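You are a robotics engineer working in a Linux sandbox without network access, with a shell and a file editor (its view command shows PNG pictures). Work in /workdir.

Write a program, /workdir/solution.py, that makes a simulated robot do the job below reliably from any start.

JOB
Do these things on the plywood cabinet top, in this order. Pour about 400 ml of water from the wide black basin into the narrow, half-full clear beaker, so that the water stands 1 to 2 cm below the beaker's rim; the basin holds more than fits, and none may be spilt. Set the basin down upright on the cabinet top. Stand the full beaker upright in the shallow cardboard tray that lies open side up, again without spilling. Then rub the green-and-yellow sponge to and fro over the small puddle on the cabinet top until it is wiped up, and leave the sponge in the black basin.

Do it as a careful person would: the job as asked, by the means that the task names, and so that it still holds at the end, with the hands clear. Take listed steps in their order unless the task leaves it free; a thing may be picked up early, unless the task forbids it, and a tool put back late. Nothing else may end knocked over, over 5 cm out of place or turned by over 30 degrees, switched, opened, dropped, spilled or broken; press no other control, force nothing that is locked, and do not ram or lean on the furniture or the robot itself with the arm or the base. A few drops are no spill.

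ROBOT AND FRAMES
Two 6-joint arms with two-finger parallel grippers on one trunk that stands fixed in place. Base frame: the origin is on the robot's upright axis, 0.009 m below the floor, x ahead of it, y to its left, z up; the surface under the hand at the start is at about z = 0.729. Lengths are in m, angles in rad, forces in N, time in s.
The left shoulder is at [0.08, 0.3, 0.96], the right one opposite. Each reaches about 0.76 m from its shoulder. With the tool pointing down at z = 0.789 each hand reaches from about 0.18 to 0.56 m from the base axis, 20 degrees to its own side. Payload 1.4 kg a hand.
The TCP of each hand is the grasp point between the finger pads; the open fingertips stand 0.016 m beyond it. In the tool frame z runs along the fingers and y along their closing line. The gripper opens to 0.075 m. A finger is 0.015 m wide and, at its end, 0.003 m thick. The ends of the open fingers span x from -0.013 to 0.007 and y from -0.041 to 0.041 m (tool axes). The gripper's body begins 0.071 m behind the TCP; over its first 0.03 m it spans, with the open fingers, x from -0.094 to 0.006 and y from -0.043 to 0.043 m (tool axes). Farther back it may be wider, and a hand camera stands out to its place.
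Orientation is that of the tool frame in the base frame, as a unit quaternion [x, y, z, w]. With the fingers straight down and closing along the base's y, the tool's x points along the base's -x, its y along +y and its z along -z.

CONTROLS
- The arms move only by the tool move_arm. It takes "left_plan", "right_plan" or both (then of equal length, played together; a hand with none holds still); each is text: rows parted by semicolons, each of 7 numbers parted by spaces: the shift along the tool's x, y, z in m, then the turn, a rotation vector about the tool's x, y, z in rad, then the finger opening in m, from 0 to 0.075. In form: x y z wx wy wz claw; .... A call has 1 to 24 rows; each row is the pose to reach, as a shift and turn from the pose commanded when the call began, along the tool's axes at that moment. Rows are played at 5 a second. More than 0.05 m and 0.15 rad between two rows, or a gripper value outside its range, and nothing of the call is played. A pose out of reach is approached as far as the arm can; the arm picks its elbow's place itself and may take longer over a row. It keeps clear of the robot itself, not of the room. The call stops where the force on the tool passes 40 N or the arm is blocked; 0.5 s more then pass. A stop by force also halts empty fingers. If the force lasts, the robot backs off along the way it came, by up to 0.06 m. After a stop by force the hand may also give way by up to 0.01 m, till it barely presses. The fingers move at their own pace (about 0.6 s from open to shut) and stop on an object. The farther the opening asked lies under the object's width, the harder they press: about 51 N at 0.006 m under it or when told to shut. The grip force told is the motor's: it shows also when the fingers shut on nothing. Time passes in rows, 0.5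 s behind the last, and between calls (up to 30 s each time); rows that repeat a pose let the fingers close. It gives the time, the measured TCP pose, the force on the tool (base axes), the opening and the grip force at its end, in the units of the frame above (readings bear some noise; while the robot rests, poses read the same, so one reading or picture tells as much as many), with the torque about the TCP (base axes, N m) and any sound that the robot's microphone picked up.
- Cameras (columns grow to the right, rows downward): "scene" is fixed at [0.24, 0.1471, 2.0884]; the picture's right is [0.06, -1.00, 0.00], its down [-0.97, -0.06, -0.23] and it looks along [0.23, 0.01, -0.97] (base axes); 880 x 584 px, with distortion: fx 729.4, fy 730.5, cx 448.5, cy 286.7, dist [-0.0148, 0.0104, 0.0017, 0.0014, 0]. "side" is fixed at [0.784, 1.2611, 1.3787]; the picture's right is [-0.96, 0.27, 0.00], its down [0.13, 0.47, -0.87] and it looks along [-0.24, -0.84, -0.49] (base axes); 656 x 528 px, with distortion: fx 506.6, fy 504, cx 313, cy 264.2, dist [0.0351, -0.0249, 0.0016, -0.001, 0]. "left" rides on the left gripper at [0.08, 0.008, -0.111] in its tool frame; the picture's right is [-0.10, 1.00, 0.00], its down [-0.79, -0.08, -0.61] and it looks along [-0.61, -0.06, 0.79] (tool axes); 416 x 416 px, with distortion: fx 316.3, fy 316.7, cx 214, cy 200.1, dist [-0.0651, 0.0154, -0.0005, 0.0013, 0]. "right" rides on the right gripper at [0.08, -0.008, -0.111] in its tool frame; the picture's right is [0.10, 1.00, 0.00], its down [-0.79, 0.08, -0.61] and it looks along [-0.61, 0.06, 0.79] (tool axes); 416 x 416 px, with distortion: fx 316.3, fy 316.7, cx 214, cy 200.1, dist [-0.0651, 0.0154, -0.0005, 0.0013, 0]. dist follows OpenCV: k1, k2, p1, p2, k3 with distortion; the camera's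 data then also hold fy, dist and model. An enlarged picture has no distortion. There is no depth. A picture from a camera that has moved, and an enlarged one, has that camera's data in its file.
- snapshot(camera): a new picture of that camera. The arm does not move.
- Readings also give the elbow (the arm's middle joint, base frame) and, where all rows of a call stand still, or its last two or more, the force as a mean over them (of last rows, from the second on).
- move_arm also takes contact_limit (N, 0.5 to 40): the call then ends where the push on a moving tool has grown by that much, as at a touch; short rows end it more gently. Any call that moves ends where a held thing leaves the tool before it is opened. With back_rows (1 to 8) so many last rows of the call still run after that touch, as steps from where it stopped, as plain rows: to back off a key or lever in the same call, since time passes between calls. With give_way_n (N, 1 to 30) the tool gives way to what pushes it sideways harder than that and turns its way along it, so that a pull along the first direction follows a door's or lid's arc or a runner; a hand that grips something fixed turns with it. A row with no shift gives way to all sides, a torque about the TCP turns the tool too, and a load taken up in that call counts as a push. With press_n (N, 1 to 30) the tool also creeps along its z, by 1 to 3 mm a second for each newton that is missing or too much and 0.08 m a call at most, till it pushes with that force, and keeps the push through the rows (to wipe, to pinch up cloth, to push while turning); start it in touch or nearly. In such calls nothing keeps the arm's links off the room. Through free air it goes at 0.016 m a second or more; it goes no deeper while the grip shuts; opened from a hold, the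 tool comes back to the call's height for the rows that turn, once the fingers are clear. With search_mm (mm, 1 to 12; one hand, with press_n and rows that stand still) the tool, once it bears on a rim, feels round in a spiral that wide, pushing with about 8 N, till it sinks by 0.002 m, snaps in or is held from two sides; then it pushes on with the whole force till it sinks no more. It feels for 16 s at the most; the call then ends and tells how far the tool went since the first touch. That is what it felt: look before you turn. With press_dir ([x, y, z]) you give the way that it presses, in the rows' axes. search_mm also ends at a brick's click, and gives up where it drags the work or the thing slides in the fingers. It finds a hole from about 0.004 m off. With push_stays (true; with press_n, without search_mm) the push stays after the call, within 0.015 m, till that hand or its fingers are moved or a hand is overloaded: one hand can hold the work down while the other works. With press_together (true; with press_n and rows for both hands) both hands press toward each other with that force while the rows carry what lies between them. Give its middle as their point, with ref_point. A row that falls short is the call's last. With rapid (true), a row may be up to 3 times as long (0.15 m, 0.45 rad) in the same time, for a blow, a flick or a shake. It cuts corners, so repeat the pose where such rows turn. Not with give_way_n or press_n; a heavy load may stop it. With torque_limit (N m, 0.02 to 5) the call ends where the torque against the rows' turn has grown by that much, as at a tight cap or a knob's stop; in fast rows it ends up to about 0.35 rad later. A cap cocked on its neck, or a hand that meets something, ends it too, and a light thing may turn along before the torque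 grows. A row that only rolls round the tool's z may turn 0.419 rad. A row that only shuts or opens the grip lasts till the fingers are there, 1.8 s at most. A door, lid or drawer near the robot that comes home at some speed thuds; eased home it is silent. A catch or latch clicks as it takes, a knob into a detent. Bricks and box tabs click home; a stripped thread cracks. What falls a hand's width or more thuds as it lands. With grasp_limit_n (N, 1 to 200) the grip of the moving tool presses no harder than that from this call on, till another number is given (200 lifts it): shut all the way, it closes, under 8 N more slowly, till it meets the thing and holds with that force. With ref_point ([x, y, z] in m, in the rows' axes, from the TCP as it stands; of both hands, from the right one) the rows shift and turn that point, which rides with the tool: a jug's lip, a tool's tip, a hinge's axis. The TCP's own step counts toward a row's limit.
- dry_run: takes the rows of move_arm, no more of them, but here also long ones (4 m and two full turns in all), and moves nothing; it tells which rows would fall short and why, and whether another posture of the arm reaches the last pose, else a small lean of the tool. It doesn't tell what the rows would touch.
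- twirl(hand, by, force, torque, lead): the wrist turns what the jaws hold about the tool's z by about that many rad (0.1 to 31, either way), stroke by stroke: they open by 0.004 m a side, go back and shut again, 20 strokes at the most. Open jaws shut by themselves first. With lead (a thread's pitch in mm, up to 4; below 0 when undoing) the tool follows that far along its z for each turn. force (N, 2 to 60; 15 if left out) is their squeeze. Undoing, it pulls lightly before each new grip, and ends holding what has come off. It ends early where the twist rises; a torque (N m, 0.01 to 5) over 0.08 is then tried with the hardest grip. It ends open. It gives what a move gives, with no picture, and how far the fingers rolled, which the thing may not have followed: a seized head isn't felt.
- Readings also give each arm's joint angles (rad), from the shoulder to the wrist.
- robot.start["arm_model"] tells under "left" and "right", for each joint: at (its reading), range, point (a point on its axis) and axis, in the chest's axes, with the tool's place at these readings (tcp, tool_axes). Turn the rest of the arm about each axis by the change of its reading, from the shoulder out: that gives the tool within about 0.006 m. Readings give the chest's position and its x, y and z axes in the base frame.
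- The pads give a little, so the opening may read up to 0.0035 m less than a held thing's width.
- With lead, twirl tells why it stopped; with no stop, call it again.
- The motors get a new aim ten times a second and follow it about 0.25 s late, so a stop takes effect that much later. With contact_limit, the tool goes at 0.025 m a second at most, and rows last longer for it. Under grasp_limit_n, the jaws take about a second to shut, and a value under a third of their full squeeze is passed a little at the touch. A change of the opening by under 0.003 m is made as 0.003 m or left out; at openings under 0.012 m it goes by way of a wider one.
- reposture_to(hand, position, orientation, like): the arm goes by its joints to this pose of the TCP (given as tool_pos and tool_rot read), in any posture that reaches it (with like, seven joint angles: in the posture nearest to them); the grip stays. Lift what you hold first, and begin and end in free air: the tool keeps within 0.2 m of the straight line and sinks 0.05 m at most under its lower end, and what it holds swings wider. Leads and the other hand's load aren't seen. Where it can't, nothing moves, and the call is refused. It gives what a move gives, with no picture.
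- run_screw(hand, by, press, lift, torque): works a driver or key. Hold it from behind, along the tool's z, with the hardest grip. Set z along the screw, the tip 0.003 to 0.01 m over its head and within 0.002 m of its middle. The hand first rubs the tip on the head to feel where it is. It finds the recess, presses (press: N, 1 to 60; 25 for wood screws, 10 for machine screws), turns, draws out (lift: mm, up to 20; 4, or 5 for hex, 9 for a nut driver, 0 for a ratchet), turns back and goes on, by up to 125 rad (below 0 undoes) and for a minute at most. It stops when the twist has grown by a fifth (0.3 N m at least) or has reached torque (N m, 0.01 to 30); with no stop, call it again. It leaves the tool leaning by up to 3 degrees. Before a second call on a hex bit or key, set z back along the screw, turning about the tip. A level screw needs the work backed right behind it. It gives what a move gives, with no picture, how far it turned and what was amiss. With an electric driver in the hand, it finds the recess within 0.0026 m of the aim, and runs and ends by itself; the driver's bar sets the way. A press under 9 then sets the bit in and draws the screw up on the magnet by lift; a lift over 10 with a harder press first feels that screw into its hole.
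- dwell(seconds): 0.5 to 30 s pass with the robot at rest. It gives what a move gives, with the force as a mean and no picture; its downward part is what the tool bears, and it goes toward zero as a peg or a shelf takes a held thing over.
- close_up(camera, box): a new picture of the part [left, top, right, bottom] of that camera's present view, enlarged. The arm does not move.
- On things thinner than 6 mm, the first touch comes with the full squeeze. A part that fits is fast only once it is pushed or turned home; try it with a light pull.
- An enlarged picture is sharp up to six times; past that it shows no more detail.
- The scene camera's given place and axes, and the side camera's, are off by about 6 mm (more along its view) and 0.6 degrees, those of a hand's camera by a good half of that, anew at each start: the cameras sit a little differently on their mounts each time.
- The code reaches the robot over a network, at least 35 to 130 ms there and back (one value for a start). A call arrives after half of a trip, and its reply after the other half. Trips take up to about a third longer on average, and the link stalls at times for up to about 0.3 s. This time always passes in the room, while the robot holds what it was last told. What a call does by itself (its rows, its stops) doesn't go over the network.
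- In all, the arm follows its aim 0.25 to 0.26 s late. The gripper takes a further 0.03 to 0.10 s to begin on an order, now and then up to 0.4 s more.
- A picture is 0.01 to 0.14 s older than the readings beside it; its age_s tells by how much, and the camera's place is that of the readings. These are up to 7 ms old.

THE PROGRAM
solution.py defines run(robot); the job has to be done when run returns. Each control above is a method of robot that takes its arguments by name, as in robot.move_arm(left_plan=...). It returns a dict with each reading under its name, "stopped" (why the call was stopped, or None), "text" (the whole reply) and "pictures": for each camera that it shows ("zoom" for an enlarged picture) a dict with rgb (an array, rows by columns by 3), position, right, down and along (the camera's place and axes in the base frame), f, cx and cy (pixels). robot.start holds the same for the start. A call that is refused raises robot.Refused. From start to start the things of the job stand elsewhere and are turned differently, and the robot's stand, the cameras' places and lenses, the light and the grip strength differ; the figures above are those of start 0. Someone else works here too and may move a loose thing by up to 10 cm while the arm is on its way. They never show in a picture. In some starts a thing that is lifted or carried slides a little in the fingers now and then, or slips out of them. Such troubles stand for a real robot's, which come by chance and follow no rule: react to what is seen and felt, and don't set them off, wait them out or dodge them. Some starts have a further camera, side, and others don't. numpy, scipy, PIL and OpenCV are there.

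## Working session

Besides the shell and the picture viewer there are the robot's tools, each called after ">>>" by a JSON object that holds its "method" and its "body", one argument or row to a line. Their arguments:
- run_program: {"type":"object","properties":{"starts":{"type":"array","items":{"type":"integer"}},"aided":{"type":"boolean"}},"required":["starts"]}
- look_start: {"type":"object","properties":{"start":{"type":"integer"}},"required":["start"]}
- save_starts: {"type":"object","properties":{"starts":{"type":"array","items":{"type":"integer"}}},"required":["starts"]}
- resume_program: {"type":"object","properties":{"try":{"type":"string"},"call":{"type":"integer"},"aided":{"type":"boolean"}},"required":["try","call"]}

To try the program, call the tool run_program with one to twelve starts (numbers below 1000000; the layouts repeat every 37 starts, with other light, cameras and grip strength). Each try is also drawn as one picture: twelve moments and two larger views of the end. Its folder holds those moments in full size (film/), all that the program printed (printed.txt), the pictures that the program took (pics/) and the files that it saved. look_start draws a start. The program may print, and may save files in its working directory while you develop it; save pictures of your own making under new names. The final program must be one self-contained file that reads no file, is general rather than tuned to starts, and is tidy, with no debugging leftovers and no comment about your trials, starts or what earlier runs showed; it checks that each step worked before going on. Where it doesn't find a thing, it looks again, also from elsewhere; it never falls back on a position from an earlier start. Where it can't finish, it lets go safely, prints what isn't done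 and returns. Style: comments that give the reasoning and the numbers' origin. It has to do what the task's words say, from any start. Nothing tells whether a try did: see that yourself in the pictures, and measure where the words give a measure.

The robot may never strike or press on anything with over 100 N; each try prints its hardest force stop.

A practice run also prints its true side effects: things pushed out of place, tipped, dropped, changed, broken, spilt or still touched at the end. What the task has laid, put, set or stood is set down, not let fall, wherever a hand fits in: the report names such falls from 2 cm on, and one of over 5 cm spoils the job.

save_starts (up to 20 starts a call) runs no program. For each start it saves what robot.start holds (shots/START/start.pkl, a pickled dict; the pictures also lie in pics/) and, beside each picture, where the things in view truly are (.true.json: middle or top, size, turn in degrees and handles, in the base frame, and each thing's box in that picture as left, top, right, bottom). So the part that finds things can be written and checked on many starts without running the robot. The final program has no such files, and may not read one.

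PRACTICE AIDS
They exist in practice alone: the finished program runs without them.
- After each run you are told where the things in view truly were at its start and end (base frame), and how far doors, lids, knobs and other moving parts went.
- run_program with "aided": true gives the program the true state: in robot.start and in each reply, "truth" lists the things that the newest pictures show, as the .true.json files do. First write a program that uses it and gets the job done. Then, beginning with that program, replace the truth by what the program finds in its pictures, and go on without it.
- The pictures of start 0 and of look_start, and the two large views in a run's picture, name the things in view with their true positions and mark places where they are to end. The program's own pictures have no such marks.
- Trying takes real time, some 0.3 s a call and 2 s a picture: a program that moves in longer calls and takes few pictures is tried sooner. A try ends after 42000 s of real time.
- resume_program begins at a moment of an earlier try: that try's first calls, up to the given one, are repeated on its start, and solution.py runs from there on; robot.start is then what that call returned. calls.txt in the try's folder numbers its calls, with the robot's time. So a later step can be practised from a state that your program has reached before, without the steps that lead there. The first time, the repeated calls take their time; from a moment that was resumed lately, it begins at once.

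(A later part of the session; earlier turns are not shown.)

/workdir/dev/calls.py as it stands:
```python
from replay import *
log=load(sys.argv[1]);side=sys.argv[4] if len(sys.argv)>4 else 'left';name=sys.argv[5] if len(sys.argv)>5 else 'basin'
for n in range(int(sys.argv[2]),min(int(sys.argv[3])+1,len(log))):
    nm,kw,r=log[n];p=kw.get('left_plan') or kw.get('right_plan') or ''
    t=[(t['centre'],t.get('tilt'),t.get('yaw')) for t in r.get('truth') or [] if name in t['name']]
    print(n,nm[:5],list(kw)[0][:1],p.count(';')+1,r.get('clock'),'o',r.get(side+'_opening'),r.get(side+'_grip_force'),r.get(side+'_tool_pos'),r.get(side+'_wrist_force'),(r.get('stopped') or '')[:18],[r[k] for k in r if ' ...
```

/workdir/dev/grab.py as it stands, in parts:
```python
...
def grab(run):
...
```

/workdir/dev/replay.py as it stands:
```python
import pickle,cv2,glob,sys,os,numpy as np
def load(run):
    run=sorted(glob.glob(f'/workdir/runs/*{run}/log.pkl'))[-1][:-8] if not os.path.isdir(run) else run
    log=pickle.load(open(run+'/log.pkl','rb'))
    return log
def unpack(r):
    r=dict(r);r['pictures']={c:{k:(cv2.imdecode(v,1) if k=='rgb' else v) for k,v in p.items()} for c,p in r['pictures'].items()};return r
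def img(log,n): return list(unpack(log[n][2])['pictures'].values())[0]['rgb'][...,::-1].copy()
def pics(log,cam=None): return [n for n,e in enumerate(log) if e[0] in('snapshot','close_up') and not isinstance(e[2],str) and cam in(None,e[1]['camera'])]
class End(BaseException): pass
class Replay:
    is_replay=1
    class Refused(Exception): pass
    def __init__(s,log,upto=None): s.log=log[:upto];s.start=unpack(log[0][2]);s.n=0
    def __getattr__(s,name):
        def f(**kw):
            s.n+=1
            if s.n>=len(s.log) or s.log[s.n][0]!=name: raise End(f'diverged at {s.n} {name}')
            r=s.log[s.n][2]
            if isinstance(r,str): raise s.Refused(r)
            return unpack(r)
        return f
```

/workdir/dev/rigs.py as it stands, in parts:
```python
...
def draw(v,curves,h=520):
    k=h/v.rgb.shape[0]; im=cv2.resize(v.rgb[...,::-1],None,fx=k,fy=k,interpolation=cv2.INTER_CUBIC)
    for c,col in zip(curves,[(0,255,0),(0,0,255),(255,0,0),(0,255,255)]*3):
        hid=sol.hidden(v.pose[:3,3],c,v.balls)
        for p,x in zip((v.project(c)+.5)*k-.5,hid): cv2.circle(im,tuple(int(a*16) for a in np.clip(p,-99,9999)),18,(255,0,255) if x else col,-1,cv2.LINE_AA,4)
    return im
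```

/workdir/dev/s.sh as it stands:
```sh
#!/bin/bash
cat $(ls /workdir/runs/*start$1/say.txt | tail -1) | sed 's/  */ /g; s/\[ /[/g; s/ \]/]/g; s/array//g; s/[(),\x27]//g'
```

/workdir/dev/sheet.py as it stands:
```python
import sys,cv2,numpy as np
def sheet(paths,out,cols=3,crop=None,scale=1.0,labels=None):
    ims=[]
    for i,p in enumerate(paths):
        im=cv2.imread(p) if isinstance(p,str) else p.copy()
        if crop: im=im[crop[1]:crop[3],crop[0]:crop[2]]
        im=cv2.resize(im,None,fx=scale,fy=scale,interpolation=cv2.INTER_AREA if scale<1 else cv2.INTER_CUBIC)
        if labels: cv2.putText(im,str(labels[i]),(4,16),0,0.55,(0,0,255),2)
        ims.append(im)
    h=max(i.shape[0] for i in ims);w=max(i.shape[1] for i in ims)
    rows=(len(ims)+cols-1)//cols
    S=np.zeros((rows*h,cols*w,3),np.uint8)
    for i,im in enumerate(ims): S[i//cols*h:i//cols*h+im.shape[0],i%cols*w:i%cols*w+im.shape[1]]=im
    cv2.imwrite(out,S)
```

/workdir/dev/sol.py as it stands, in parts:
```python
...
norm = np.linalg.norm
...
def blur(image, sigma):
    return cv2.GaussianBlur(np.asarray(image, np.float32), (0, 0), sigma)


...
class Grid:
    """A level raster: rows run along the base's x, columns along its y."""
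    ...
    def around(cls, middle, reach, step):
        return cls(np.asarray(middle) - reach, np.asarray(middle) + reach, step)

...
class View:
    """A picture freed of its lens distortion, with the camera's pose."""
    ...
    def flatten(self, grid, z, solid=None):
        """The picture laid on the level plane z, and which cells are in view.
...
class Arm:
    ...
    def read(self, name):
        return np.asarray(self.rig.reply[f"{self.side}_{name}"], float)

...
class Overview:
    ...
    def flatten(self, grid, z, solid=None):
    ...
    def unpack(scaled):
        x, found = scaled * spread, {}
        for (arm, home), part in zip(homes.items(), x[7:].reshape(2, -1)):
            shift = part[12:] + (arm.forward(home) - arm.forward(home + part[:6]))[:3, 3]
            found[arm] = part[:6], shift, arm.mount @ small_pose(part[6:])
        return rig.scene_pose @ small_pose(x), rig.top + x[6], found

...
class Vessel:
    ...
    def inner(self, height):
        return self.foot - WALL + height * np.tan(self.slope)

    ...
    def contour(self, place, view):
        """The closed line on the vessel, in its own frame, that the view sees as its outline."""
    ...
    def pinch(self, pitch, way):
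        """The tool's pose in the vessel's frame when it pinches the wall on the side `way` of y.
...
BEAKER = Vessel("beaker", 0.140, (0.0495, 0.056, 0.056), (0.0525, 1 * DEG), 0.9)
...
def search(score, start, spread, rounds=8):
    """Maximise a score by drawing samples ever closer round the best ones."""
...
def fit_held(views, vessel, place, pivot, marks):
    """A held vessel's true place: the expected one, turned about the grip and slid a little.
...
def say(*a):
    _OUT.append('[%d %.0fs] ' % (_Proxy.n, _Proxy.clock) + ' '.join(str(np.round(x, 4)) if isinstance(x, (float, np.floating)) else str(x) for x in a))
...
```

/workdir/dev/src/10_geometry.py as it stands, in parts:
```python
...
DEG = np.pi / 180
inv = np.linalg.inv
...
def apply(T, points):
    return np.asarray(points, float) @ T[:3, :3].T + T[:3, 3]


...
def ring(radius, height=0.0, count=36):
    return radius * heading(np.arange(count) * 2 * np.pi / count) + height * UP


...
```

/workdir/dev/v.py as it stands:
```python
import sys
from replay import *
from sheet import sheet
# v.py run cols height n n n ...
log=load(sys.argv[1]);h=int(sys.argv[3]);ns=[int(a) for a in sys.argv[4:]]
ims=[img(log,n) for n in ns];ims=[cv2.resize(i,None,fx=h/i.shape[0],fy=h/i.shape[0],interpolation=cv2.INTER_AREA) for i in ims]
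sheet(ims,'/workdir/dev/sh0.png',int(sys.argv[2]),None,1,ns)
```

View /workdir/dev/sh0.png

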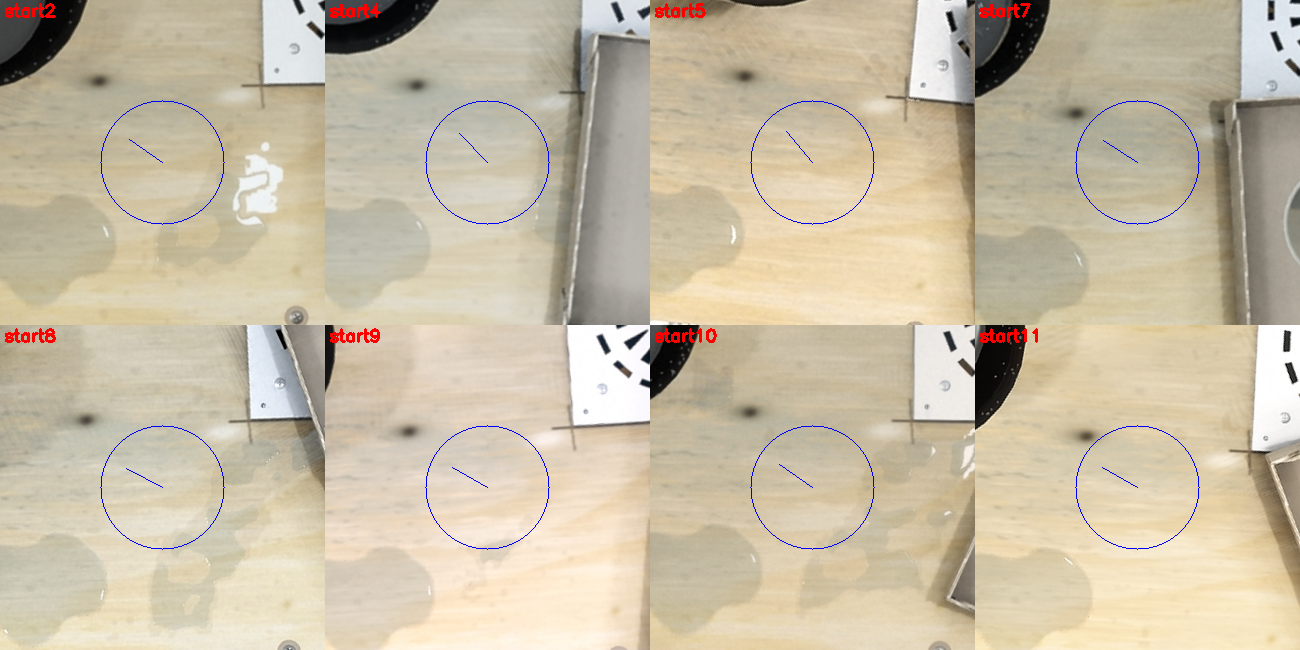

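```bash
cd /workdir/dev; for s in 2 4 5 7 8 9 10 11; do echo -n "$s: "; ./s.sh $s | grep -E "found basin" | head -2 | sed 's/.*level//; s/err.*//' | tr '\n' ' '; ./s.sh $s | grep -B3 DIP | grep -E "held|level" | sed 's/.*held.*err/err/; s/.*level right/L/' | tr '\n' ' '; echo; done; python3 v.py start10 4 330 69 72 74 81; cp sh0.png sh1.png; python3 -c "
from replay import *
log=load('start10');print(pics(log)[20:45]);print(log[69][2]['truth']);print(log[79][2]['text'][:900])" | cut -c1-1500
```

```text
2:  51.3   19.5  err [0.1 1.8 0.9] tilt 29.1 28 L 73.5 0.72 0.64 [0.2 -0.4 5.2] L 103.5 0.69 0.71 [0. -0.4 5.3] err [0.4 2.2 1.4] tilt 40.2 40 L 103.5 0.69 0.71 [0.1 -0.4 5.3] L 125.3 0.71 0.74 [0.1 -0.4 5.3] 
4:  53.8   20.8  err [1.  0.3 -1.7] tilt 28.7 27 L 75.3 0.74 0.66 [0. -3.7 5.4] L 94.5 0.73 0.61 [-0. -3.7 5.3] err [1.8 -0.3 -1.1] tilt 36.6 36 L 94.3 0.73 0.64 [-0. -3.6 5.3] L 116.8 0.72 0.65 [-0. -3.5 5.1] err [1.8 0.5 -1.] tilt 44.1 44 L 116.8 0.72 0.65 [0. -3.5 5.1] L 127.3 0.71 0.63 [-0.1 -3.2 4.9] 
5:  50.5   19.0  err [-0.4 1.8 -1.] tilt 29.1 30 L 75.0 0.72 0.64 [0. -1.5 5.7] L 107.8 0.7 0.59 [0. -1.6 5.8] err [0.1 2.2 -0.3] tilt 39.5 40 L 107.8 0.7 0.61 [0. -1.6 5.8] L 125.5 0.7 0.62 [0.1 -1.6 5.8] 
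7:  51.3   27.5  err [2.  0.1 -2.4] tilt 29.2 28 L 74.8 0.73 0.68 [-0.2 -2.5 4.] L 102.5 0.72 0.65 [-0.2 -2.2 3.9] err [2.  0.4 -2.4] tilt 38.2 39 L 102.8 0.72 0.65 [-0.2 -2.3 4.] L 126.3 0.73 0.65 [-0.2 -2. 3.8] 
8:  50.0   18.8  err [-1.9 1.2 -0.4] tilt 29.3 29 L 73.8 0.75 0.66 [1.3 3.8 2.3] L 105.3 0.72 0.72 [1.4 3.9 2.1] err [-0.8 4.9 -0.8] tilt 41.5 41 L 105.3 0.74 0.72 [1. 3.6 2.5] L 126.8 0.72 0.75 [1.4 3.8 2.1] 
9:  52.5   23.0  err [0.  1.6 -0.1] tilt 27.6 26 L 75.3 0.65 0.65 [-1.7 -3.4 4.8] L 99.5 0.65 0.65 [-1.6 -3.4 4.7] err [-0.  1.8 -0.3] tilt 38.2 37 L 99.5 0.65 0.63 [-1.6 -3.3 4.6] L 123.8 0.66 0.68 [-1.6 -3.1 4.4] 
10:  51.0   19.0  err [0.  1.8 -1.4] tilt 28.3 29 L 74.8 0.74 0.63 [-0.6 -4.4 2.] L 105.8 0.74 0.66 [-0.5 -4.5 2.] err [0.3 1.9 -1.7] tilt 38.4 39 L 105.8 0.74 0.68 [-0.5 -4.4 1.9] L 125.3 0.74 0.65 [-0.5 -4.4 2.] 
11:  51.5   20.0  err [0.4 1.  -0.6] tilt 29.0 29 L 73.8 0.65 0.76 [0.6 0.5 5.9] L 103.8 0.7 0.74 [0.7 0.4 6.] err [1.8 1.5 -0.4] tilt 37.8 38 L 104.0 0.65 0.75 [0.8 0.5 5.8] L 125.3 0.71 0.81 [0.4 0.3 6.2] 
[46, 50, 55, 58, 60, 61, 65, 66, 69, 72, 74, 75, 78, 81, 86, 87, 89, 90, 92, 93, 106, 107, 108, 109, 110]
[{'name': 'black plastic basin', 'centre': [0.588, 0.062, 0.934], 'size': [0.172, 0.164, 0.107], 'yaw': 121.0, 'tilt': 30, 'foot_top_z': [0.833, 1.036]}, {'name': 'milky plastic beaker', 'centre': [0.528, -0.025, 0.792], 'size': [0.112, 0.112, 0.14], 'yaw': -54.0, 'tilt': 0, 'foot_top_z': [0.722, 0.862]}, {'name': 'plywood cabinet top', 'top': [0.74, 0.238, 0.722], 'size': [1.18, 0.66], 'yaw': -91.0}, {'name': 'hollow', 'top': [0.54, -0.3, 0.725], 'size': [0.212, 0.3], 'yaw': 66.0}, {'name': 'sponge', 'centre': [0.478, 0.19, 0.738], 'corners': [[0.512, 0.232, 0.725], [0.452, 0.237, 0.739], [0.445, 0.148, 0.751], [0.504, 0.143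, 0.739]], 'top_z': 0.753}, {'name': 'far right corner tab', 'centre': [0.435, -0.14, 0.743], 'handles': [[0.431, -0.148, 0.742]], 'moves': 'turns', 'axis': [0.05, 0.11, 0.99], 'pivot': [0.441, -0.128, 0.743], 'now': 89.2, 'shut_open': [92.0, 0.0]}, {'name': 'right side wall', 'centre': [0.587, -0.194, 0.743], 'handles': [[0.533, -0.168, 0.756]], 'moves': 'turns', 'axis': [0.91, -0.41, 0.0], 'pivot': [0.586, -0.196, 0.725], 'now': 82.4, 'shut_open': [90.0, 0.0]}, {'name': 'far end wall', 'centre': [0.395, -0.235, 0.742], 'handles': [[0.395, -0.235, 0.755]], 'moves': 'turns', 'axis': [0.41, 0.91, 0.01], 'pivot': [0.396, -0.235, 0.724], 'now': 89.2, 'shut_open': [90.0, 0.0]}, {'name': 'left side wall', 'centre': [0.54, 0.29, 0.732], 'handles': [[0.601, 0.278, 0.734]], 'moves': 'turns', 'axis': [1.0, 0.05, 0.0], 'pivot': [0.54, 0.309, 0.729], 'now': -8.5, 's
clock: 119.9
left_tool_pos: [0.5633, 0.1053, 0.9874]
left_tool_rot: [0.018, 0.788, 0.238, 0.568]
left_wrist_force: [-1.9, 0.5, -5.1]
left_wrist_torque: [0.18, -0.04, 0.03]
left_opening: 0.003
left_grip_force: 51.0
left_joint angles: [0.627, 0.525, 0.0, 1.655, -0.176, 2.525, -0.059]
left_elbow: [0.1831, 0.2112, 1.1878]
right_tool_pos: [0.492, -0.1883, 0.9986]
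right_tool_rot: [0.738, -0.607, -0.073, -0.284]
right_wrist_force: [-4.3, 0.8, -2.7]
right_wrist_torque: [-0.05, -0.05, -0.03]
right_opening: 0.0749
right_grip_force: 0.1
right_joint angles: [0.169, 0.342, 0.0, 1.403, 1.028, 1.093, -1.506]
right_elbow: [0.167, -0.282, 1.2088]
left joints allow a turn about the tool's z of: [1.92, -2.094]
chest position: [-0.0001, -0.0, 0.9601]
chest axes: [[1.0, 0.0, -0.0001], [0.0, 1.0, 0.0], [0.0001, 0.0, 1.0]]
```

View /workdir/dev/sh1.png

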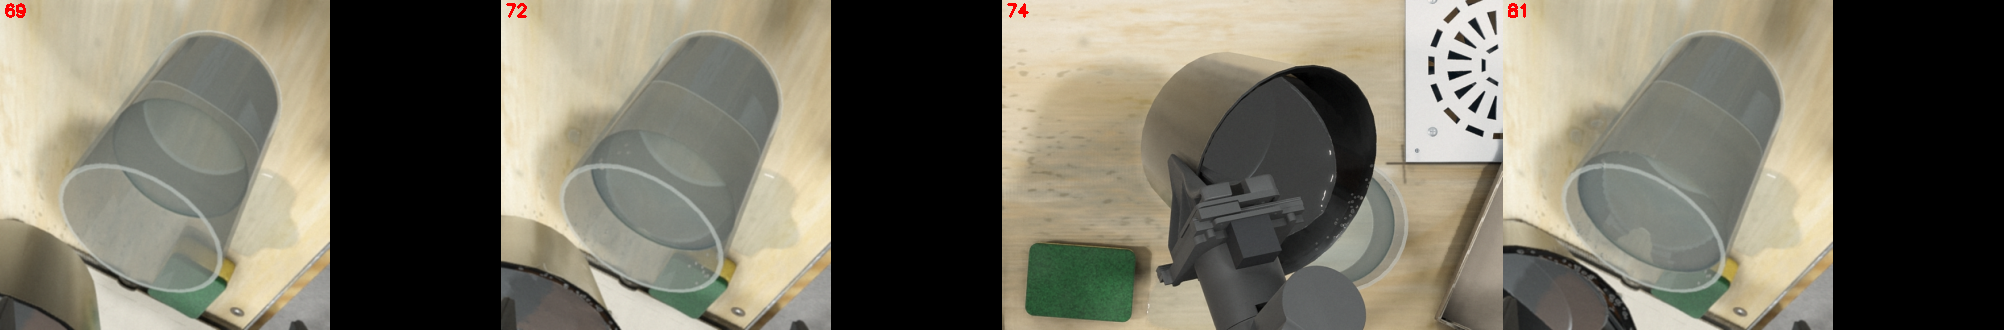

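```bash
cd /workdir/dev; cat > drips.py <<'E'
# drips.py run... : the top round the beaker's first place: change against the start, after the pour and after it went to the tray
from rigs import *
from sol import *
from sheet import sheet
import re
ims=[];labs=[]
for run in sys.argv[1:]:
    log=load(run);t=open(sorted(glob.glob(f'/workdir/runs/*{run}/say.txt'))[-1]).read()
    ms=[(int(m[1]),np.array(m[2].split(),float)) for m in re.finditer(r'\[(\d+) \d+s\] found beaker \[(.*?)\]',t)]
    b=ms[0][1];g=Grid.around(b,.15,.00125);here=[n for n,p in ms if norm(p-b)<.03];gone=[n for n,p in ms if norm(p-b)>.12]
    def at(n):
        out=np.zeros(g.xy.shape[:2]+(3,))
        for k in [k for k in pics(log,'scene') if k<=n][-6:-2]:
            v=View(list(unpack(log[k][2])['pictures'].values())[0]);im,s=v.flatten(g,.72);out[s]=im[s]
        return np.log(blur(out,1)+10)
    a=at(here[0])
    for n in (here[1:2] if os.environ.get('BOTH') else [])+gone[:1]:
        d=at(n)-a;d-=np.median(d,(0,1));ims.append(np.uint8(np.clip(128+600*d,0,255)[::-1,::-1,::-1]).copy());labs.append(f'{run} {n}')
sheet(ims,'sh0.png',6,None,1,labs)
E
BOTH=1 python3 drips.py start2 start8 start10 start4 start9 start11
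```

```text
(no output)
```

View /workdir/dev/sh0.png

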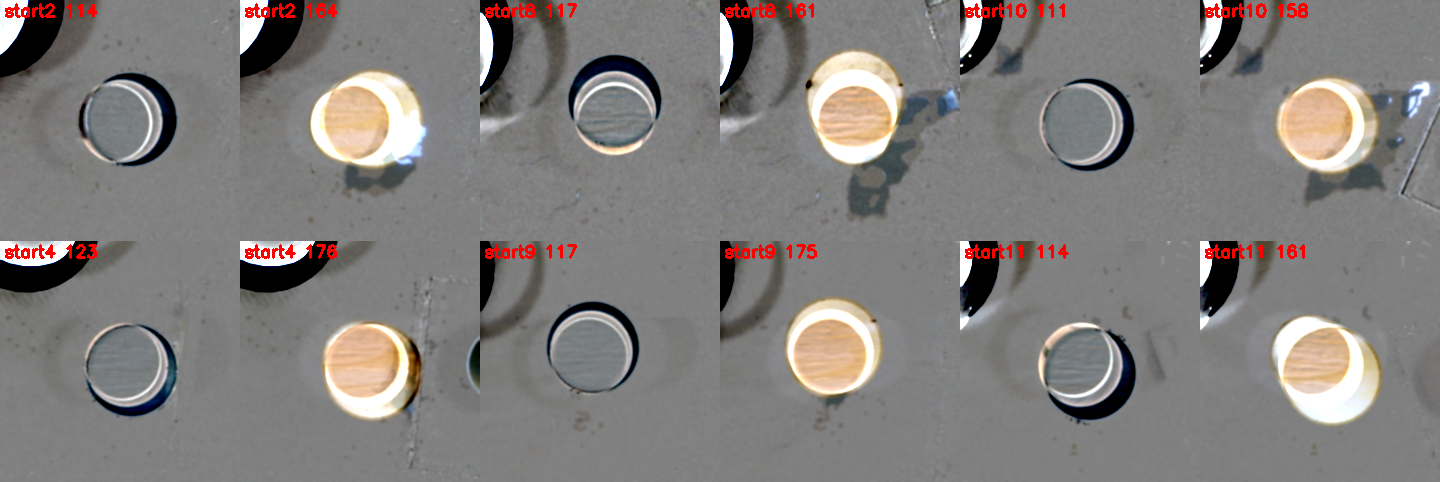

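```bash
cd /workdir/dev; python3 calls.py start10 116 135 right beaker | cut -c1-170; for s in 10 2 8 11 7 4; do echo $s; ./s.sh $s | sed -n '/ tray /,/tray2/p' | head -12 | grep -E "plan|at lag|held" | cut -c1-150; done
```

```text
116 move_ r 10 171.9 o 0.0448 0.0 [0.5607, -0.0634, 0.8298] [-1.4, -0.6, 2.0]   [([0.528, -0.025, 0.792], 0, -54.0)]
117 move_ r 1 172.6 o 0.0448 0.0 [0.5603, -0.0641, 0.8269] [-6.3, -2.7, 0.6]   [([0.528, -0.025, 0.792], 0, -54.0)]
118 move_ r 1 173.4 o 0.0448 0.1 [0.5643, -0.0617, 0.8295] [3.3, 1.3, 0.0]   [([0.528, -0.025, 0.792], 0, -54.0)]
119 close c 1 None o None None None None   [([0.528, -0.025, 0.792], 0, -54.0)]
120 move_ r 2 174.7 o 0.016 0.3 [0.5646, -0.0618, 0.8294] [1.1, 1.6, 0.8]   [([0.528, -0.025, 0.792], 0, -54.0)]
121 move_ r 2 175.9 o 0.0057 51.1 [0.5625, -0.0595, 0.8294] [0.0, 1.2, 0.9]   [([0.534, -0.015, 0.792], 1, -65.0)]
122 move_ r 8 178.1 o 0.0057 50.8 [0.5625, -0.0618, 0.8353] [6.3, 4.3, -10.5]   [([0.533, -0.019, 0.795], 1, -66.0)]
123 move_ r 4 179.4 o 0.0057 51.4 [0.5635, -0.0621, 0.8442] [2.5, 1.0, -11.5]   [([0.534, -0.02, 0.804], 1, -66.0)]
124 move_ r 7 181.4 o 0.0057 50.6 [0.5629, -0.0629, 0.8861] [5.8, 2.0, -12.6]   [([0.534, -0.02, 0.845], 1, -66.0)]
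125 close c 1 None o None None None None   [([0.534, -0.02, 0.845], 1, -66.0)]
126 close c 1 None o None None None None   [([0.534, -0.02, 0.845], 1, -66.0)]
127 move_ r 4 184.0 o 0.0057 50.8 [0.5638, -0.0629, 0.8909] [11.1, 4.6, -8.7]   [([0.531, -0.024, 0.851], 1, -58.0)]
128 close c 1 None o None None None None   [([0.531, -0.024, 0.851], 1, -58.0)]
129 close c 1 None o None None None None   [([0.531, -0.024, 0.851], 1, -58.0)]
130 move_ r 3 186.3 o 0.0057 50.8 [0.5637, -0.0631, 0.8932] [-8.7, -3.1, -10.6]   [([0.53, -0.024, 0.855], 1, -57.0)]
131 move_ r 1 187.0 o 0.0057 51.0 [0.5633, -0.0622, 0.894] [9.1, 3.9, -6.8]   [([0.53, -0.024, 0.854], 1, -57.0)]
132 move_ r 17 191.0 o 0.0057 51.3 [0.5131, -0.306, 0.8941] [8.2, -0.2, -8.1]   [([0.497, -0.257, 0.856], 1, -81.0)]
133 close c 1 None o None None None None   [([0.497, -0.257, 0.856], 1, -81.0)]
134 close c 1 None o None None None None   [([0.497, -0.257, 0.856], 1, -81.0)]
135 close c 1 None o None None None None   [([0.497, -0.257, 0.856], 1, -81.0)]
10
[111 159s] plan pitch 30 yaws [31 6] spot [0.496 -0.2579] False
[118 173s] at lag [2.2 1. 0.6] [0.1 -0.4 0.3] o 0.0448 F [3.3 1.3 0.]
[121 176s] at lag [0.4 3.3 0.5] [0.3 -0.3 0.8] o 0.0057 F [0. 1.2 0.9]
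[126 181s] held 0.59 rot [-0. 0.7 -8.3] shift [0. -0. 0.4] lag [1.1 -0. -4.8] o 0.0057 err [-0.6 0.2 2.6] tilt 0.9 1
[129 184s] held 0.54 rot [-0.1 -0.4 -0.8] shift [-0. 0.1 -0.4] lag [2.2 0.1 -0.3] o 0.0057 err [-0.8 1.  1.8] tilt 0.9 1
2
[114 164s] plan pitch 30 yaws [31 -5] spot [0.6055 -0.2813] False
[121 179s] at lag [0.4 0.5 0.2] [0.1 -0.1 -0.1] o 0.0449 F [-4.5 -2.9 0.1]
[124 181s] at lag [-0.8 2. 0.3] [0.5 0.1 0.4] o 0.0057 F [-4.7 -1.1 0.7]
[129 187s] held 0.5 rot [1. -0. -8.6] shift [0.3 -2. -0.8] lag [-0.7 1.2 -6.] o 0.0057 err [-2.6 1.1 2.] tilt 1.7 1
[132 190s] held 0.54 rot [-1. -1.7 -1.4] shift [-0.1 0.5 -2.9] lag [0.4 0.7 1.5] o 0.0057 err [-0.2 1.5 3.2] tilt 1.8 1
[135 192s] held 0.5 rot [0.8 0.5 0.1] shift [-0. 1.6 1.3] lag [-0.5 1. 4.6] o 0.0057 err [-0.4 0.2 1.9] tilt 1.1 1
8
[117 166s] plan pitch 30 yaws [30 6] spot [0.5917 -0.2547] False
[124 182s] at lag [0.4 0.3 0.5] [-0. -0. 0.3] o 0.0448 F [1. 1.1 1.3]
[127 184s] at lag [0.1 2.5 0.4] [0.1 -0.3 0.6] o 0.0053 F [1.1 1.2 0.3]
[132 190s] held 0.59 rot [1.1 -0.6 -7.6] shift [-0.2 1.3 -1.5] lag [-1.3 2.6 -7.4] o 0.0053 err [-0.8 -0.4 2.] tilt 1.3 1
[135 193s] held 0.62 rot [-0.1 -0.3 -0.9] shift [0. -0.3 -0.1] lag [-0.6 2.4 -0.8] o 0.0053 err [0. -1. 1.] tilt 0.5 0
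11
[114 167s] plan pitch 30 yaws [34 9] spot [0.4437 -0.2347] False
[121 181s] at lag [-0.4 -1.3 -2.3] [-0.1 0. 0.1] o 0.045 F [-0.9 1.2 -1.5]
[124 184s] at lag [-2.8 -1.9 -2.3] [-0.3 0.5 0.3] o 0.0068 F [-0.3 0.7 -1.1]
[129 189s] held 0.51 rot [-0.8 -0.5 -5.9] shift [0.2 -1.8 1.2] lag [0.1 -1.2 -4.2] o 0.0068 err [-1.5 -0.6 -4.1] tilt 0.6 0
[132 192s] held 0.47 rot [-0.8 3.8 -6.] shift [0.1 1.1 -2.6] lag [1.8 -1. 3.5] o 0.0068 err [1.2 -0.4 -4.1] tilt 3.4 1
[135 195s] held 0.53 rot [2.5 -3.8 4.] shift [-0.2 1. -4.2] lag [2.5 -0.4 -3.4] o 0.0068 err [0.7 -1.3 3.2] tilt 4.5 4
7
[114 160s] plan pitch 30 yaws [33 20] spot [0.506 -0.149] False
[121 175s] at lag [-1.5 0.2 -4.4] [0.1 0.2 -0.] o 0.0448 F [-7.1 -3.3 0.8]
[124 177s] at lag [-0.8 1.5 -4.2] [0.1 -0.1 0.3] o 0.0053 F [-3.6 -0.7 0.]
[129 183s] held 0.51 rot [-1.9 6.5 -0.3] shift [0.2 0.2 -2.] lag [0.2 -0.6 -7.7] o 0.0053 err [-4.1 -9.8 -2.2] tilt 7.2 1
[132 185s] held 0.44 rot [2.2 -0.5 -2.] shift [0. 0.1 2.3] lag [-0.4 0. -7.9] o 0.0053 err [-5.1 -6.2 -3.1] tilt 2.5 7
[135 187s] held 0.43 rot [1.2 2.3 0.2] shift [-0.1 1.4 2.] lag [-1.4 -1.5 -9.4] o 0.0053 err [-8.2 -5.5 -4.7] tilt 3.4 6
4
[123 173s] plan pitch 30 yaws [37 19] spot [0.4707 -0.1704] False
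[130 189s] at lag [-0.1 0. -0.6] [-0. 0.1 -0.] o 0.045 F [-2.9 -2.3 0.4]
[133 191s] at lag [-0.6 -0.4 -0.4] [-0.1 0.2 0.3] o 0.0054 F [-2. -1.2 -0.5]
[138 197s] held 0.51 rot [0.3 6.2 -4.] shift [-0.4 0.3 3.4] lag [-1.6 0.2 -4.1] o 0.0054 err [-6.5 -5.8 -4.1] tilt 6.7 1
[141 199s] held 0.44 rot [1.9 3.4 4.9] shift [-0.2 1.3 4.8] lag [1.4 0.9 0.3] o 0.0054 err [-9.7 -10.9 -7.1] tilt 4.1 7
[144 202s] held 0.49 rot [-0.8 -0.9 -1.7] shift [0. -0.3 2.2] lag [2.5 -0.6 -1.6] o 0.0054 err [-8.7 -6.4 -10.4] tilt 0.9 10
```

```bash
cd /workdir/dev; cat grab.py t_h.py | head -60; grep -h "held" ../runs/01[1-6]*/say.txt | sed 's/  */ /g; s/\[ /[/g; s/ \]/]/g' | python3 -c "
import sys,re
for l in sys.stdin:
    m=re.search(r'held ([\d.]+) rot \[(.*?)\] shift \[(.*?)\]',l)
    if m and abs(float(m[3].split()[2]))>6.5: print(re.sub(r'array|[(),\x27]','',l.strip())[:150])"
```

```text
# grab.py run... : cache calibrated views + truth for each "held" measurement
from rigs import *
from sol import *
import re,pickle
def grab(run):
    f='/tmp/held_%s.pkl'%run
    if os.path.exists(f): return pickle.load(open(f,'rb'))
    log,rig,ov=rig_of(run);out=[];t=open(f'/workdir/runs/{run}/say.txt').read();ves='basin';level=None
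    for line in t.splitlines():
        m=re.match(r'\[(\d+) \d+s\] (.*)',line)
        if not m: continue
        n,x=int(m[1]),m[2]
        if 'carry the beaker' in x: ves='beaker'
        if x.startswith('plan pitch'): pitch=int(x.split()[2])
        if x.startswith('level'): level=float(x.split()[2])/1e3
        if x.startswith('held'):
            vs=[view_of(log,rig,k) for k in (n-1,n)];arm=rig.left if ves=='basin' else rig.right
            out.append(dict(run=run,n=n,ves=ves,views=vs,tool=arm.now(),pitch=pitch,level=level,truth=tru(log,ves,n),dz=rig.top-tru(log,'plywood')['top'][2]))
    pickle.dump(out,open(f,'wb'));return out
from grab import *
for run in ('013_start0','013_start13','013_start1','013_start2','013_start3','012_start6'):
    for e in [e for e in grab(run) if e['ves']=='beaker']:
        g=BEAKER.pinch(e['pitch']*DEG,-1);P=e['tool']@inv(g);o=[]
        marks=[ring(.056,.14,72),ring(BEAKER.inner(e['level']),e['level'],72)]
        for vs in (e['views'],e['views'][1:]):
            F,s=fit_held(vs,BEAKER,P,g[:3,3],marks)
            o+=['|',round(s,2),(turn_vector((inv(P)@F)[:3,:3])/DEG).round(0),mm((inv(F)@e['tool']-g)[1:3,3]).round(),(mm(apply(F,.07*UP)-e['truth']['centre'])).round(),round(np.arccos(F[2,2])/DEG,1)]
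        print(run[9:],e['n'],e['truth']['tilt'],round(np.arccos(P[2,2])/DEG,1),*o)
[66 102s] held 0.54 rot [0.1 -1.8 2.5] shift [-0. 1.7 13.1] lag [-1.1 -0.3 -3.7] o 0.0093 err [3.2 3.7 2.2] tilt 25.0 27
[157 224s] held 0.52 rot [-0.5 0.6 -2.2] shift [-0.1 0.1 10.5] lag [-1.4 -0.6 -5.5] o 0.0064 err [-4.8 -5.8 -10.6] tilt 1.0 1
[166 235s] held 0.58 rot [2.1 -4.4 -7.3] shift [-0.4 -3. -10.2] lag [-2. -3. 6.2] o 0.0057 err [-0.4 -0.7 0.7] tilt 4.8 5
[124 182s] held 0.54 rot [0.9 -0.9 -1.9] shift [-0.1 0.8 -6.6] lag [0.6 -0.3 -6.6] o 0.0051 err [-3.3 -3.5 5.9] tilt 1.0 1
[145 222s] held 0.49 rot [0.6 2.4 -3.8] shift [-0.5 0.6 10.6] lag [0.9 -0.6 -10.6] o 0.0058 err [-3.7 -1.7 -10.6] tilt 2.9 0
[154 234s] held 0.51 rot [0.3 3.6 5.7] shift [-0.5 -0.3 7.6] lag [-0.6 0.4 5.1] o 0.0058 err [-10.1 -2.6 -18.9] tilt 3.3 3
[118 177s] held 0.54 rot [1.6 -0.8 -11.5] shift [-0.1 0. -7.] lag [-1.3 -0.6 -6.4] o 0.0059 err [6.2 1.6 2.4] tilt 1.5 1
[127 186s] held 0.57 rot [0.5 -1.5 -2.7] shift [0.2 0.3 9.3] lag [-2.3 0.2 -5.2] o 0.0058 err [-3.1 -1.2 -13.5] tilt 1.1 1
[155 206s] held 0.45 rot [0.5 0.5 3.] shift [-0. 0.3 6.6] lag [0. 0.3 3.6] o 0.0053 err [-12.1 -4.9 -12.6] tilt 0.6 10
[192 256s] held 0.45 rot [-0.9 0.4 2.] shift [0. -0.7 -8.4] lag [1. -0.2 4.3] o 0.0061 err [-8.6 1.6 0.7] tilt 0.8 11
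[254 322s] held 0.39 rot [1.9 -3. -8.4] shift [0.1 2.7 9.7] lag [0. 2.4 -4.9] o 0.0053 err [0.9 -3.5 -15.] tilt 3.2 8
[316 390s] held 0.39 rot [-2.2 7.4 1.3] shift [-1.1 -1.5 8.4] lag [0.9 -0.3 -6.] o 0.0065 err [-11.8 -1.2 -19.1] tilt 8.2 7
[378 456s] held 0.57 rot [1. -0.6 -7.1] shift [-0.3 2.2 -6.9] lag [0.6 1.9 -7.] o 0.0068 err [1.9 -1.1 2.6] tilt 1.2 1
[93 143s] held 0.61 rot [-0.7 2.2 8.7] shift [-0.2 0.3 7.7] lag [-1.7 -1.7 1.3] o 0.0082 err [-0.5 2.9 0.3] tilt 2.8 3
[246 319s] held 0.53 rot [0. 2.3 1.2] shift [-0.3 0.7 7.1] lag [2.5 2.2 2.8] o 0.0046 err [-3.4 -1.  0.1] tilt 1.9 0
```

```bash
cd /workdir/dev; cat > t_h.py <<'E'
from grab import *
from sheet import sheet
ims=[]
for run,n in (('016_start7',129),('016_start4',138),('016_start10',126)):
    e=[e for e in grab(run) if e['n']==n][0]
    g=BEAKER.pinch(e['pitch']*DEG,-1);P=e['tool']@inv(g)
    marks=[ring(.056,.14,72),ring(BEAKER.inner(e['level']),e['level'],72)]
    F,s=fit_held(e['views'],BEAKER,P,g[:3,3],marks)
    for v in e['views']: ims.append(draw(v,[apply(P,np.r_[BEAKER.contour(P,v),marks[0]])[::2],apply(F,np.r_[BEAKER.contour(F,v),marks[0]])[::2]],400))
sheet(ims[::2]+ims[1::2],'sh0.png',3)
E
python3 t_h.py
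```

```text
(no output)
```

View /workdir/dev/sh0.png

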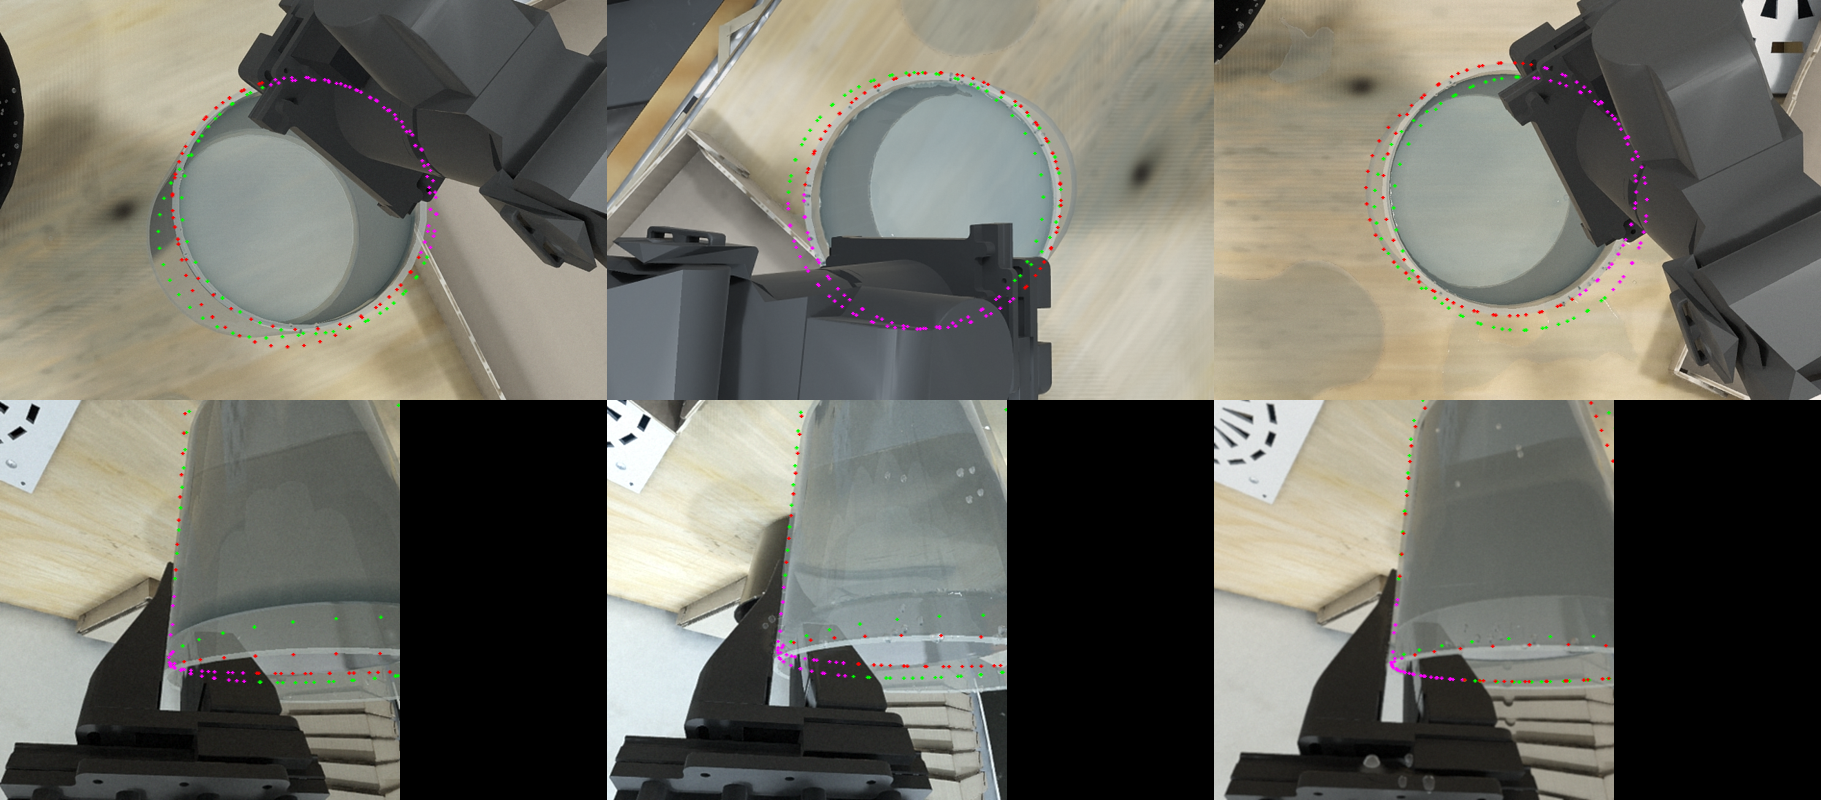

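```bash
cd /workdir; cat > solution.py <<'E'
import numpy as np, cv2
def run(robot):
    def mv(rows,**k):
        r=robot.move_arm(right_plan='; '.join(' '.join(map(str,x)) for x in rows),**k)
        print(' ',rows[-1],k,r['clock'],'o',r['right_opening'],r['right_grip_force'],r['right_tool_pos'],r['stopped'])
    ims=[]
    def look(tag):
        r=robot.close_up(camera='scene',box=box)
        print(tag,[(t['centre'],t['tilt'],t['yaw']) for t in r['truth'] if 'beaker' in t['name']]);ims.append(cv2.resize(r['pictures']['zoom']['rgb'][...,::-1],(360,360),interpolation=cv2.INTER_AREA))
    p=robot.snapshot(camera='scene')['pictures']['scene'];d=np.array([.52,-.04,.75])-p['position'];z=d@p['along']
    u,v=int(p['cx']+p['f']*(d@p['right'])/z),int(p['cy']+p['f']*(d@p['down'])/z);box=[u-80,v-80,u+80,v+80]
    look('start')
    Z=[0]*6
    mv([Z+[.016]]*2);look('16')
    mv([Z+[.012]]*2);look('12')
    for f in (1,3,7,15,200):
        mv([Z+[0]]*2,grasp_limit_n=f);look('f%d'%f)
    cv2.imwrite('x.png',np.hstack([ims[0],ims[3],ims[-1]]))
E
```

```text
(no output)
```

>>> {"method": "resume_program", "body": {
  "try": "016_start10",
  "call": 119,
  "aided": true
}}

```text
start 10: the program ran to its end; ended at 182 s after 16 calls; force stops 0; side effects: beaker is still touched; sponge was laid on the spill, not wiped over it; picture: runs/017_start10/film.png
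truly, at the start (base frame, m): black plastic basin middle [0.659, 0.172, 0.775], turned 102.0 degrees; milky plastic beaker middle [0.528, -0.025, 0.792], turned -54.0 degrees; plywood cabinet top top [0.74, 0.238, 0.722], turned -91.0 degrees; hollow top [0.54, -0.3, 0.725], turned 66.0 degrees; sponge middle [0.478, 0.19, 0.738]; far left corner tab middle [0.351, -0.328, 0.74], turned to 89.2 degrees (shut 92.0, open 0.0); near left corner tab middle [0.374, 0.284, 0.732], turned to 0.0 degrees (shut 92.0, open 0.0); far end wall middle [0.395, -0.235, 0.742], turned to 89.2 degrees (shut 90.0, open 0.0); near left corner tab middle [0.375, 0.282, 0.727], turned to -0.0 degrees (shut 92.0, open 0.0); near left corner tab middle [0.373, 0.282, 0.725], turned to -0.0 degrees (shut 92.0, open 0.0); near left corner tab middle [0.37, 0.285, 0.723], turned to 0.0 degrees (shut 92.0, open 0.0); near end wall middle [0.365, 0.41, 0.732], turned to -8.5 degrees (shut 90.0, open 0.0); near end wall middle [0.365, 0.407, 0.727], turned to 0.0 degrees (shut 90.0, open 0.0); near end wall middle [0.366, 0.408, 0.725], turned to 0.0 degrees (shut 90.0, open 0.0); near end wall middle [0.363, 0.411, 0.723], turned to 0.0 degrees (shut 90.0, open 0.0); left side wall middle [0.492, -0.406, 0.74], turned to 82.4 degrees (shut 90.0, open 0.0)
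truly, at the end (base frame, m): black plastic basin middle [0.664, 0.157, 0.775], turned 108.0 degrees; milky plastic beaker middle [0.533, -0.017, 0.792], turned -65.0 degrees; plywood cabinet top top [0.74, 0.238, 0.722], turned -91.0 degrees; hollow top [0.54, -0.3, 0.725], turned 66.0 degrees; sponge middle [0.478, 0.19, 0.738]; right side wall middle [0.587, -0.194, 0.743], turned to 82.4 degrees (shut 90.0, open 0.0); far right corner tab middle [0.435, -0.14, 0.743], turned to 89.2 degrees (shut 92.0, open 0.0); vent fan rotor middle [0.668, -0.194, 0.666], turned to 0.0 degrees (shut 0.0, open 360.0); far end wall middle [0.395, -0.235, 0.742], turned to 89.2 degrees (shut 90.0, open 0.0); upturned empty lid middle [0.54, -0.3, 0.724], turned 66.0 degrees; wooden turn catch middle [0.344, 0.01, 0.642], turned to -0.0 degrees (shut 0.0, open 90.0); near right corner tab middle [0.363, 0.536, 0.732], turned to 0.0 degrees (shut 92.0, open 0.0); near right corner tab middle [0.361, 0.533, 0.727], turned to -0.0 degrees (shut 92.0, open 0.0); near left corner tab middle [0.357, 0.621, 0.742], turned to 0.0 degrees (shut 92.0, open 0.0); near right corner tab middle [0.362, 0.537, 0.723], turned to 0.0 degrees (shut 92.0, open 0.0); near left corner tab middle [0.357, 0.616, 0.738], turned to -0.0 degrees (shut 92.0, open 0.0)
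truly, parts that move: far left corner tab turns from 92 (shut) to 0 (open) degrees: 89.2 at the start, 89.2 to 89.2 on the way, 89.2 at the end; near left corner tab turns from 92 (shut) to 0 (open) degrees: 0 at the start, 0 to 0 on the way, 0 at the end; far end wall turns from 90 (shut) to 0 (open) degrees: 89.2 at the start, -46 to 89.2 on the way, 89.2 at the end; near left corner tab turns from 92 (shut) to 0 (open) degrees: -0 at the start, -0 to -0 on the way, -0 at the end; near left corner tab turns from 92 (shut) to 0 (open) degrees: -0 at the start, -0 to -0 on the way, -0 at the end; near left corner tab turns from 92 (shut) to 0 (open) degrees: 0 at the start, 0 to 0 on the way, 0 at the end; near end wall turns from 90 (shut) to 0 (open) degrees: -8.5 at the start, -8.5 to -8.5 on the way, -8.5 at the end; near end wall turns from 90 (shut) to 0 (open) degrees: 0 at the start, 0 to 0 on the way, 0 at the end
start [([0.528, -0.025, 0.792], 0, -54.0)]
  [0, 0, 0, 0, 0, 0, 0.016] {} 174.8 o 0.016 0.0 [0.5644, -0.0617, 0.8294] None
16 [([0.528, -0.025, 0.792], 0, -54.0)]
  [0, 0, 0, 0, 0, 0, 0.012] {} 175.8 o 0.0122 0.2 [0.564, -0.061, 0.8296] None
12 [([0.529, -0.025, 0.792], 0, -54.0)]
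  [0, 0, 0, 0, 0, 0, 0] {'grasp_limit_n': 1} 177.0 o 0.0087 2.3 [0.5632, -0.0612, 0.8292] None
f1 [([0.53, -0.022, 0.792], 0, -58.0)]
  [0, 0, 0, 0, 0, 0, 0] {'grasp_limit_n': 3} 178.0 o 0.0087 3.1 [0.5632, -0.0612, 0.8292] None
f3 [([0.53, -0.022, 0.792], 0, -58.0)]
  [0, 0, 0, 0, 0, 0, 0] {'grasp_limit_n': 7} 179.6 o 0.0065 7.5 [0.5615, -0.0592, 0.8292] None
f7 [([0.532, -0.016, 0.792], 0, -64.0)]
  [0, 0, 0, 0, 0, 0, 0] {'grasp_limit_n': 15} 180.6 o 0.0061 15.1 [0.5615, -0.0592, 0.8291] None
f15 [([0.532, -0.016, 0.792], 0, -64.0)]
  [0, 0, 0, 0, 0, 0, 0] {'grasp_limit_n': 200} 181.8 o 0.0057 51.4 [0.5621, -0.0602, 0.8291] None
f200 [([0.533, -0.017, 0.792], 1, -65.0)]
```

```bash
cd /workdir/dev; cat > t_yaw.py <<'E'
from replay import *
from scipy.spatial.transform import Rotation as R
out={'basin':[],'beaker':[]}
for d in sorted(glob.glob('/workdir/runs/%s*'%sys.argv[1])):
    if not os.path.exists(d+'/log.pkl'): continue
    log=load(d);prev={}
    for n,(nm,kw,r) in enumerate(log):
        if nm!='move_arm' or isinstance(r,str): continue
        side='left' if 'left_plan' in kw else 'right';ves='basin' if side=='left' else 'beaker'
        t=[t for t in r.get('truth') or [] if ves in t['name']]
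        if not t: continue
        o=r[side+'_opening']
        if o>.03: prev[side]=(t[0],np.array(r[side+'_tool_pos']))
        elif r[side+'_grip_force']>30 and side in prev:
            a,p=prev.pop(side);y=R.from_quat(r[side+'_tool_rot']).as_matrix()[:,1];yaw=np.arctan2(-y[0],y[1]);M=R.from_rotvec([0,0,yaw]).as_matrix()
            out[ves].append('%s %+d %s o%.1f m%d'%(d.split('start')[1],(t[0]['yaw']-a['yaw']+180)%360-180,((np.array(t[0]['centre'])-a['centre'])@M*1e3).round()[:2].astype(int).tolist(),o*1e3,(t[0]['yaw']-np.degrees(yaw))%360))
for k in out: print(k,' | '.join(out[k]))
E
python3 t_yaw.py '01[1-6]'
```

```text
basin 19 +4 [6, -5] o9.9 m233 | 0 +5 [6, -2] o6.5 m257 | 13 -1 [0, 0] o10.0 m237 | 6 +3 [4, -2] o5.7 m114 | 6 +2 [3, 0] o3.4 m108 | 0 +4 [5, -3] o5.8 m256 | 1 +3 [3, -2] o6.7 m333 | 1 +0 [1, 1] o8.7 m302 | 13 +0 [1, -1] o10.0 m238 | 2 +4 [5, -3] o5.7 m75 | 3 +4 [6, -1] o6.8 m115 | 6 +4 [6, -3] o6.7 m115 | 6 +0 [-1, -2] o8.7 m131 | 10 +3 [4, -1] o3.4 m108 | 11 +2 [2, -1] o8.7 m12 | 2 +4 [6, -4] o6.0 m75 | 4 +5 [6, -5] o9.1 m271 | 5 +0 [0, 2] o3.4 m250 | 7 +2 [3, -2] o6.5 m149 | 8 +3 [3, -4] o9.5 m14 | 9 +9 [12, -3] o8.9 m263
beaker 19 -10 [11, 2] o5.5 m350 | 0 -6 [7, 0] o5.1 m197 | 13 -7 [8, 0] o5.9 m233 | 6 -7 [7, 4] o6.4 m9 | 0 -7 [8, -1] o5.1 m196 | 1 -5 [5, 2] o5.8 m105 | 13 -6 [5, 0] o5.9 m234 | 2 -10 [10, 2] o5.7 m326 | 3 -6 [4, 1] o5.8 m354 | 10 -11 [10, 6] o5.7 m265 | 11 -6 [3, 3] o6.8 m301 | 2 -10 [10, 5] o5.7 m325 | 2 -7 [8, 2] o5.5 m324 | 2 -4 [2, 2] o6.4 m326 | 2 -7 [6, 3] o7.6 m332 | 2 -6 [5, 2] o7.1 m330 | 4 -9 [8, 1] o5.4 m343 | 5 -7 [7, 0] o6.1 m193 | 7 -6 [9, 3] o5.3 m315 | 8 -10 [11, 1] o5.3 m229 | 8 -9 [12, 1] o6.1 m229 | 8 -12 [12, 1] o5.3 m227 | 8 -9 [9, -2] o6.8 m221 | 8 -11 [11, -2] o6.8 m216 | 9 -9 [7, 6] o6.0 m56 | 9 -5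 [5, 2] o6.5 m59 | 9 -4 [4, 2] o5.5 m53
```

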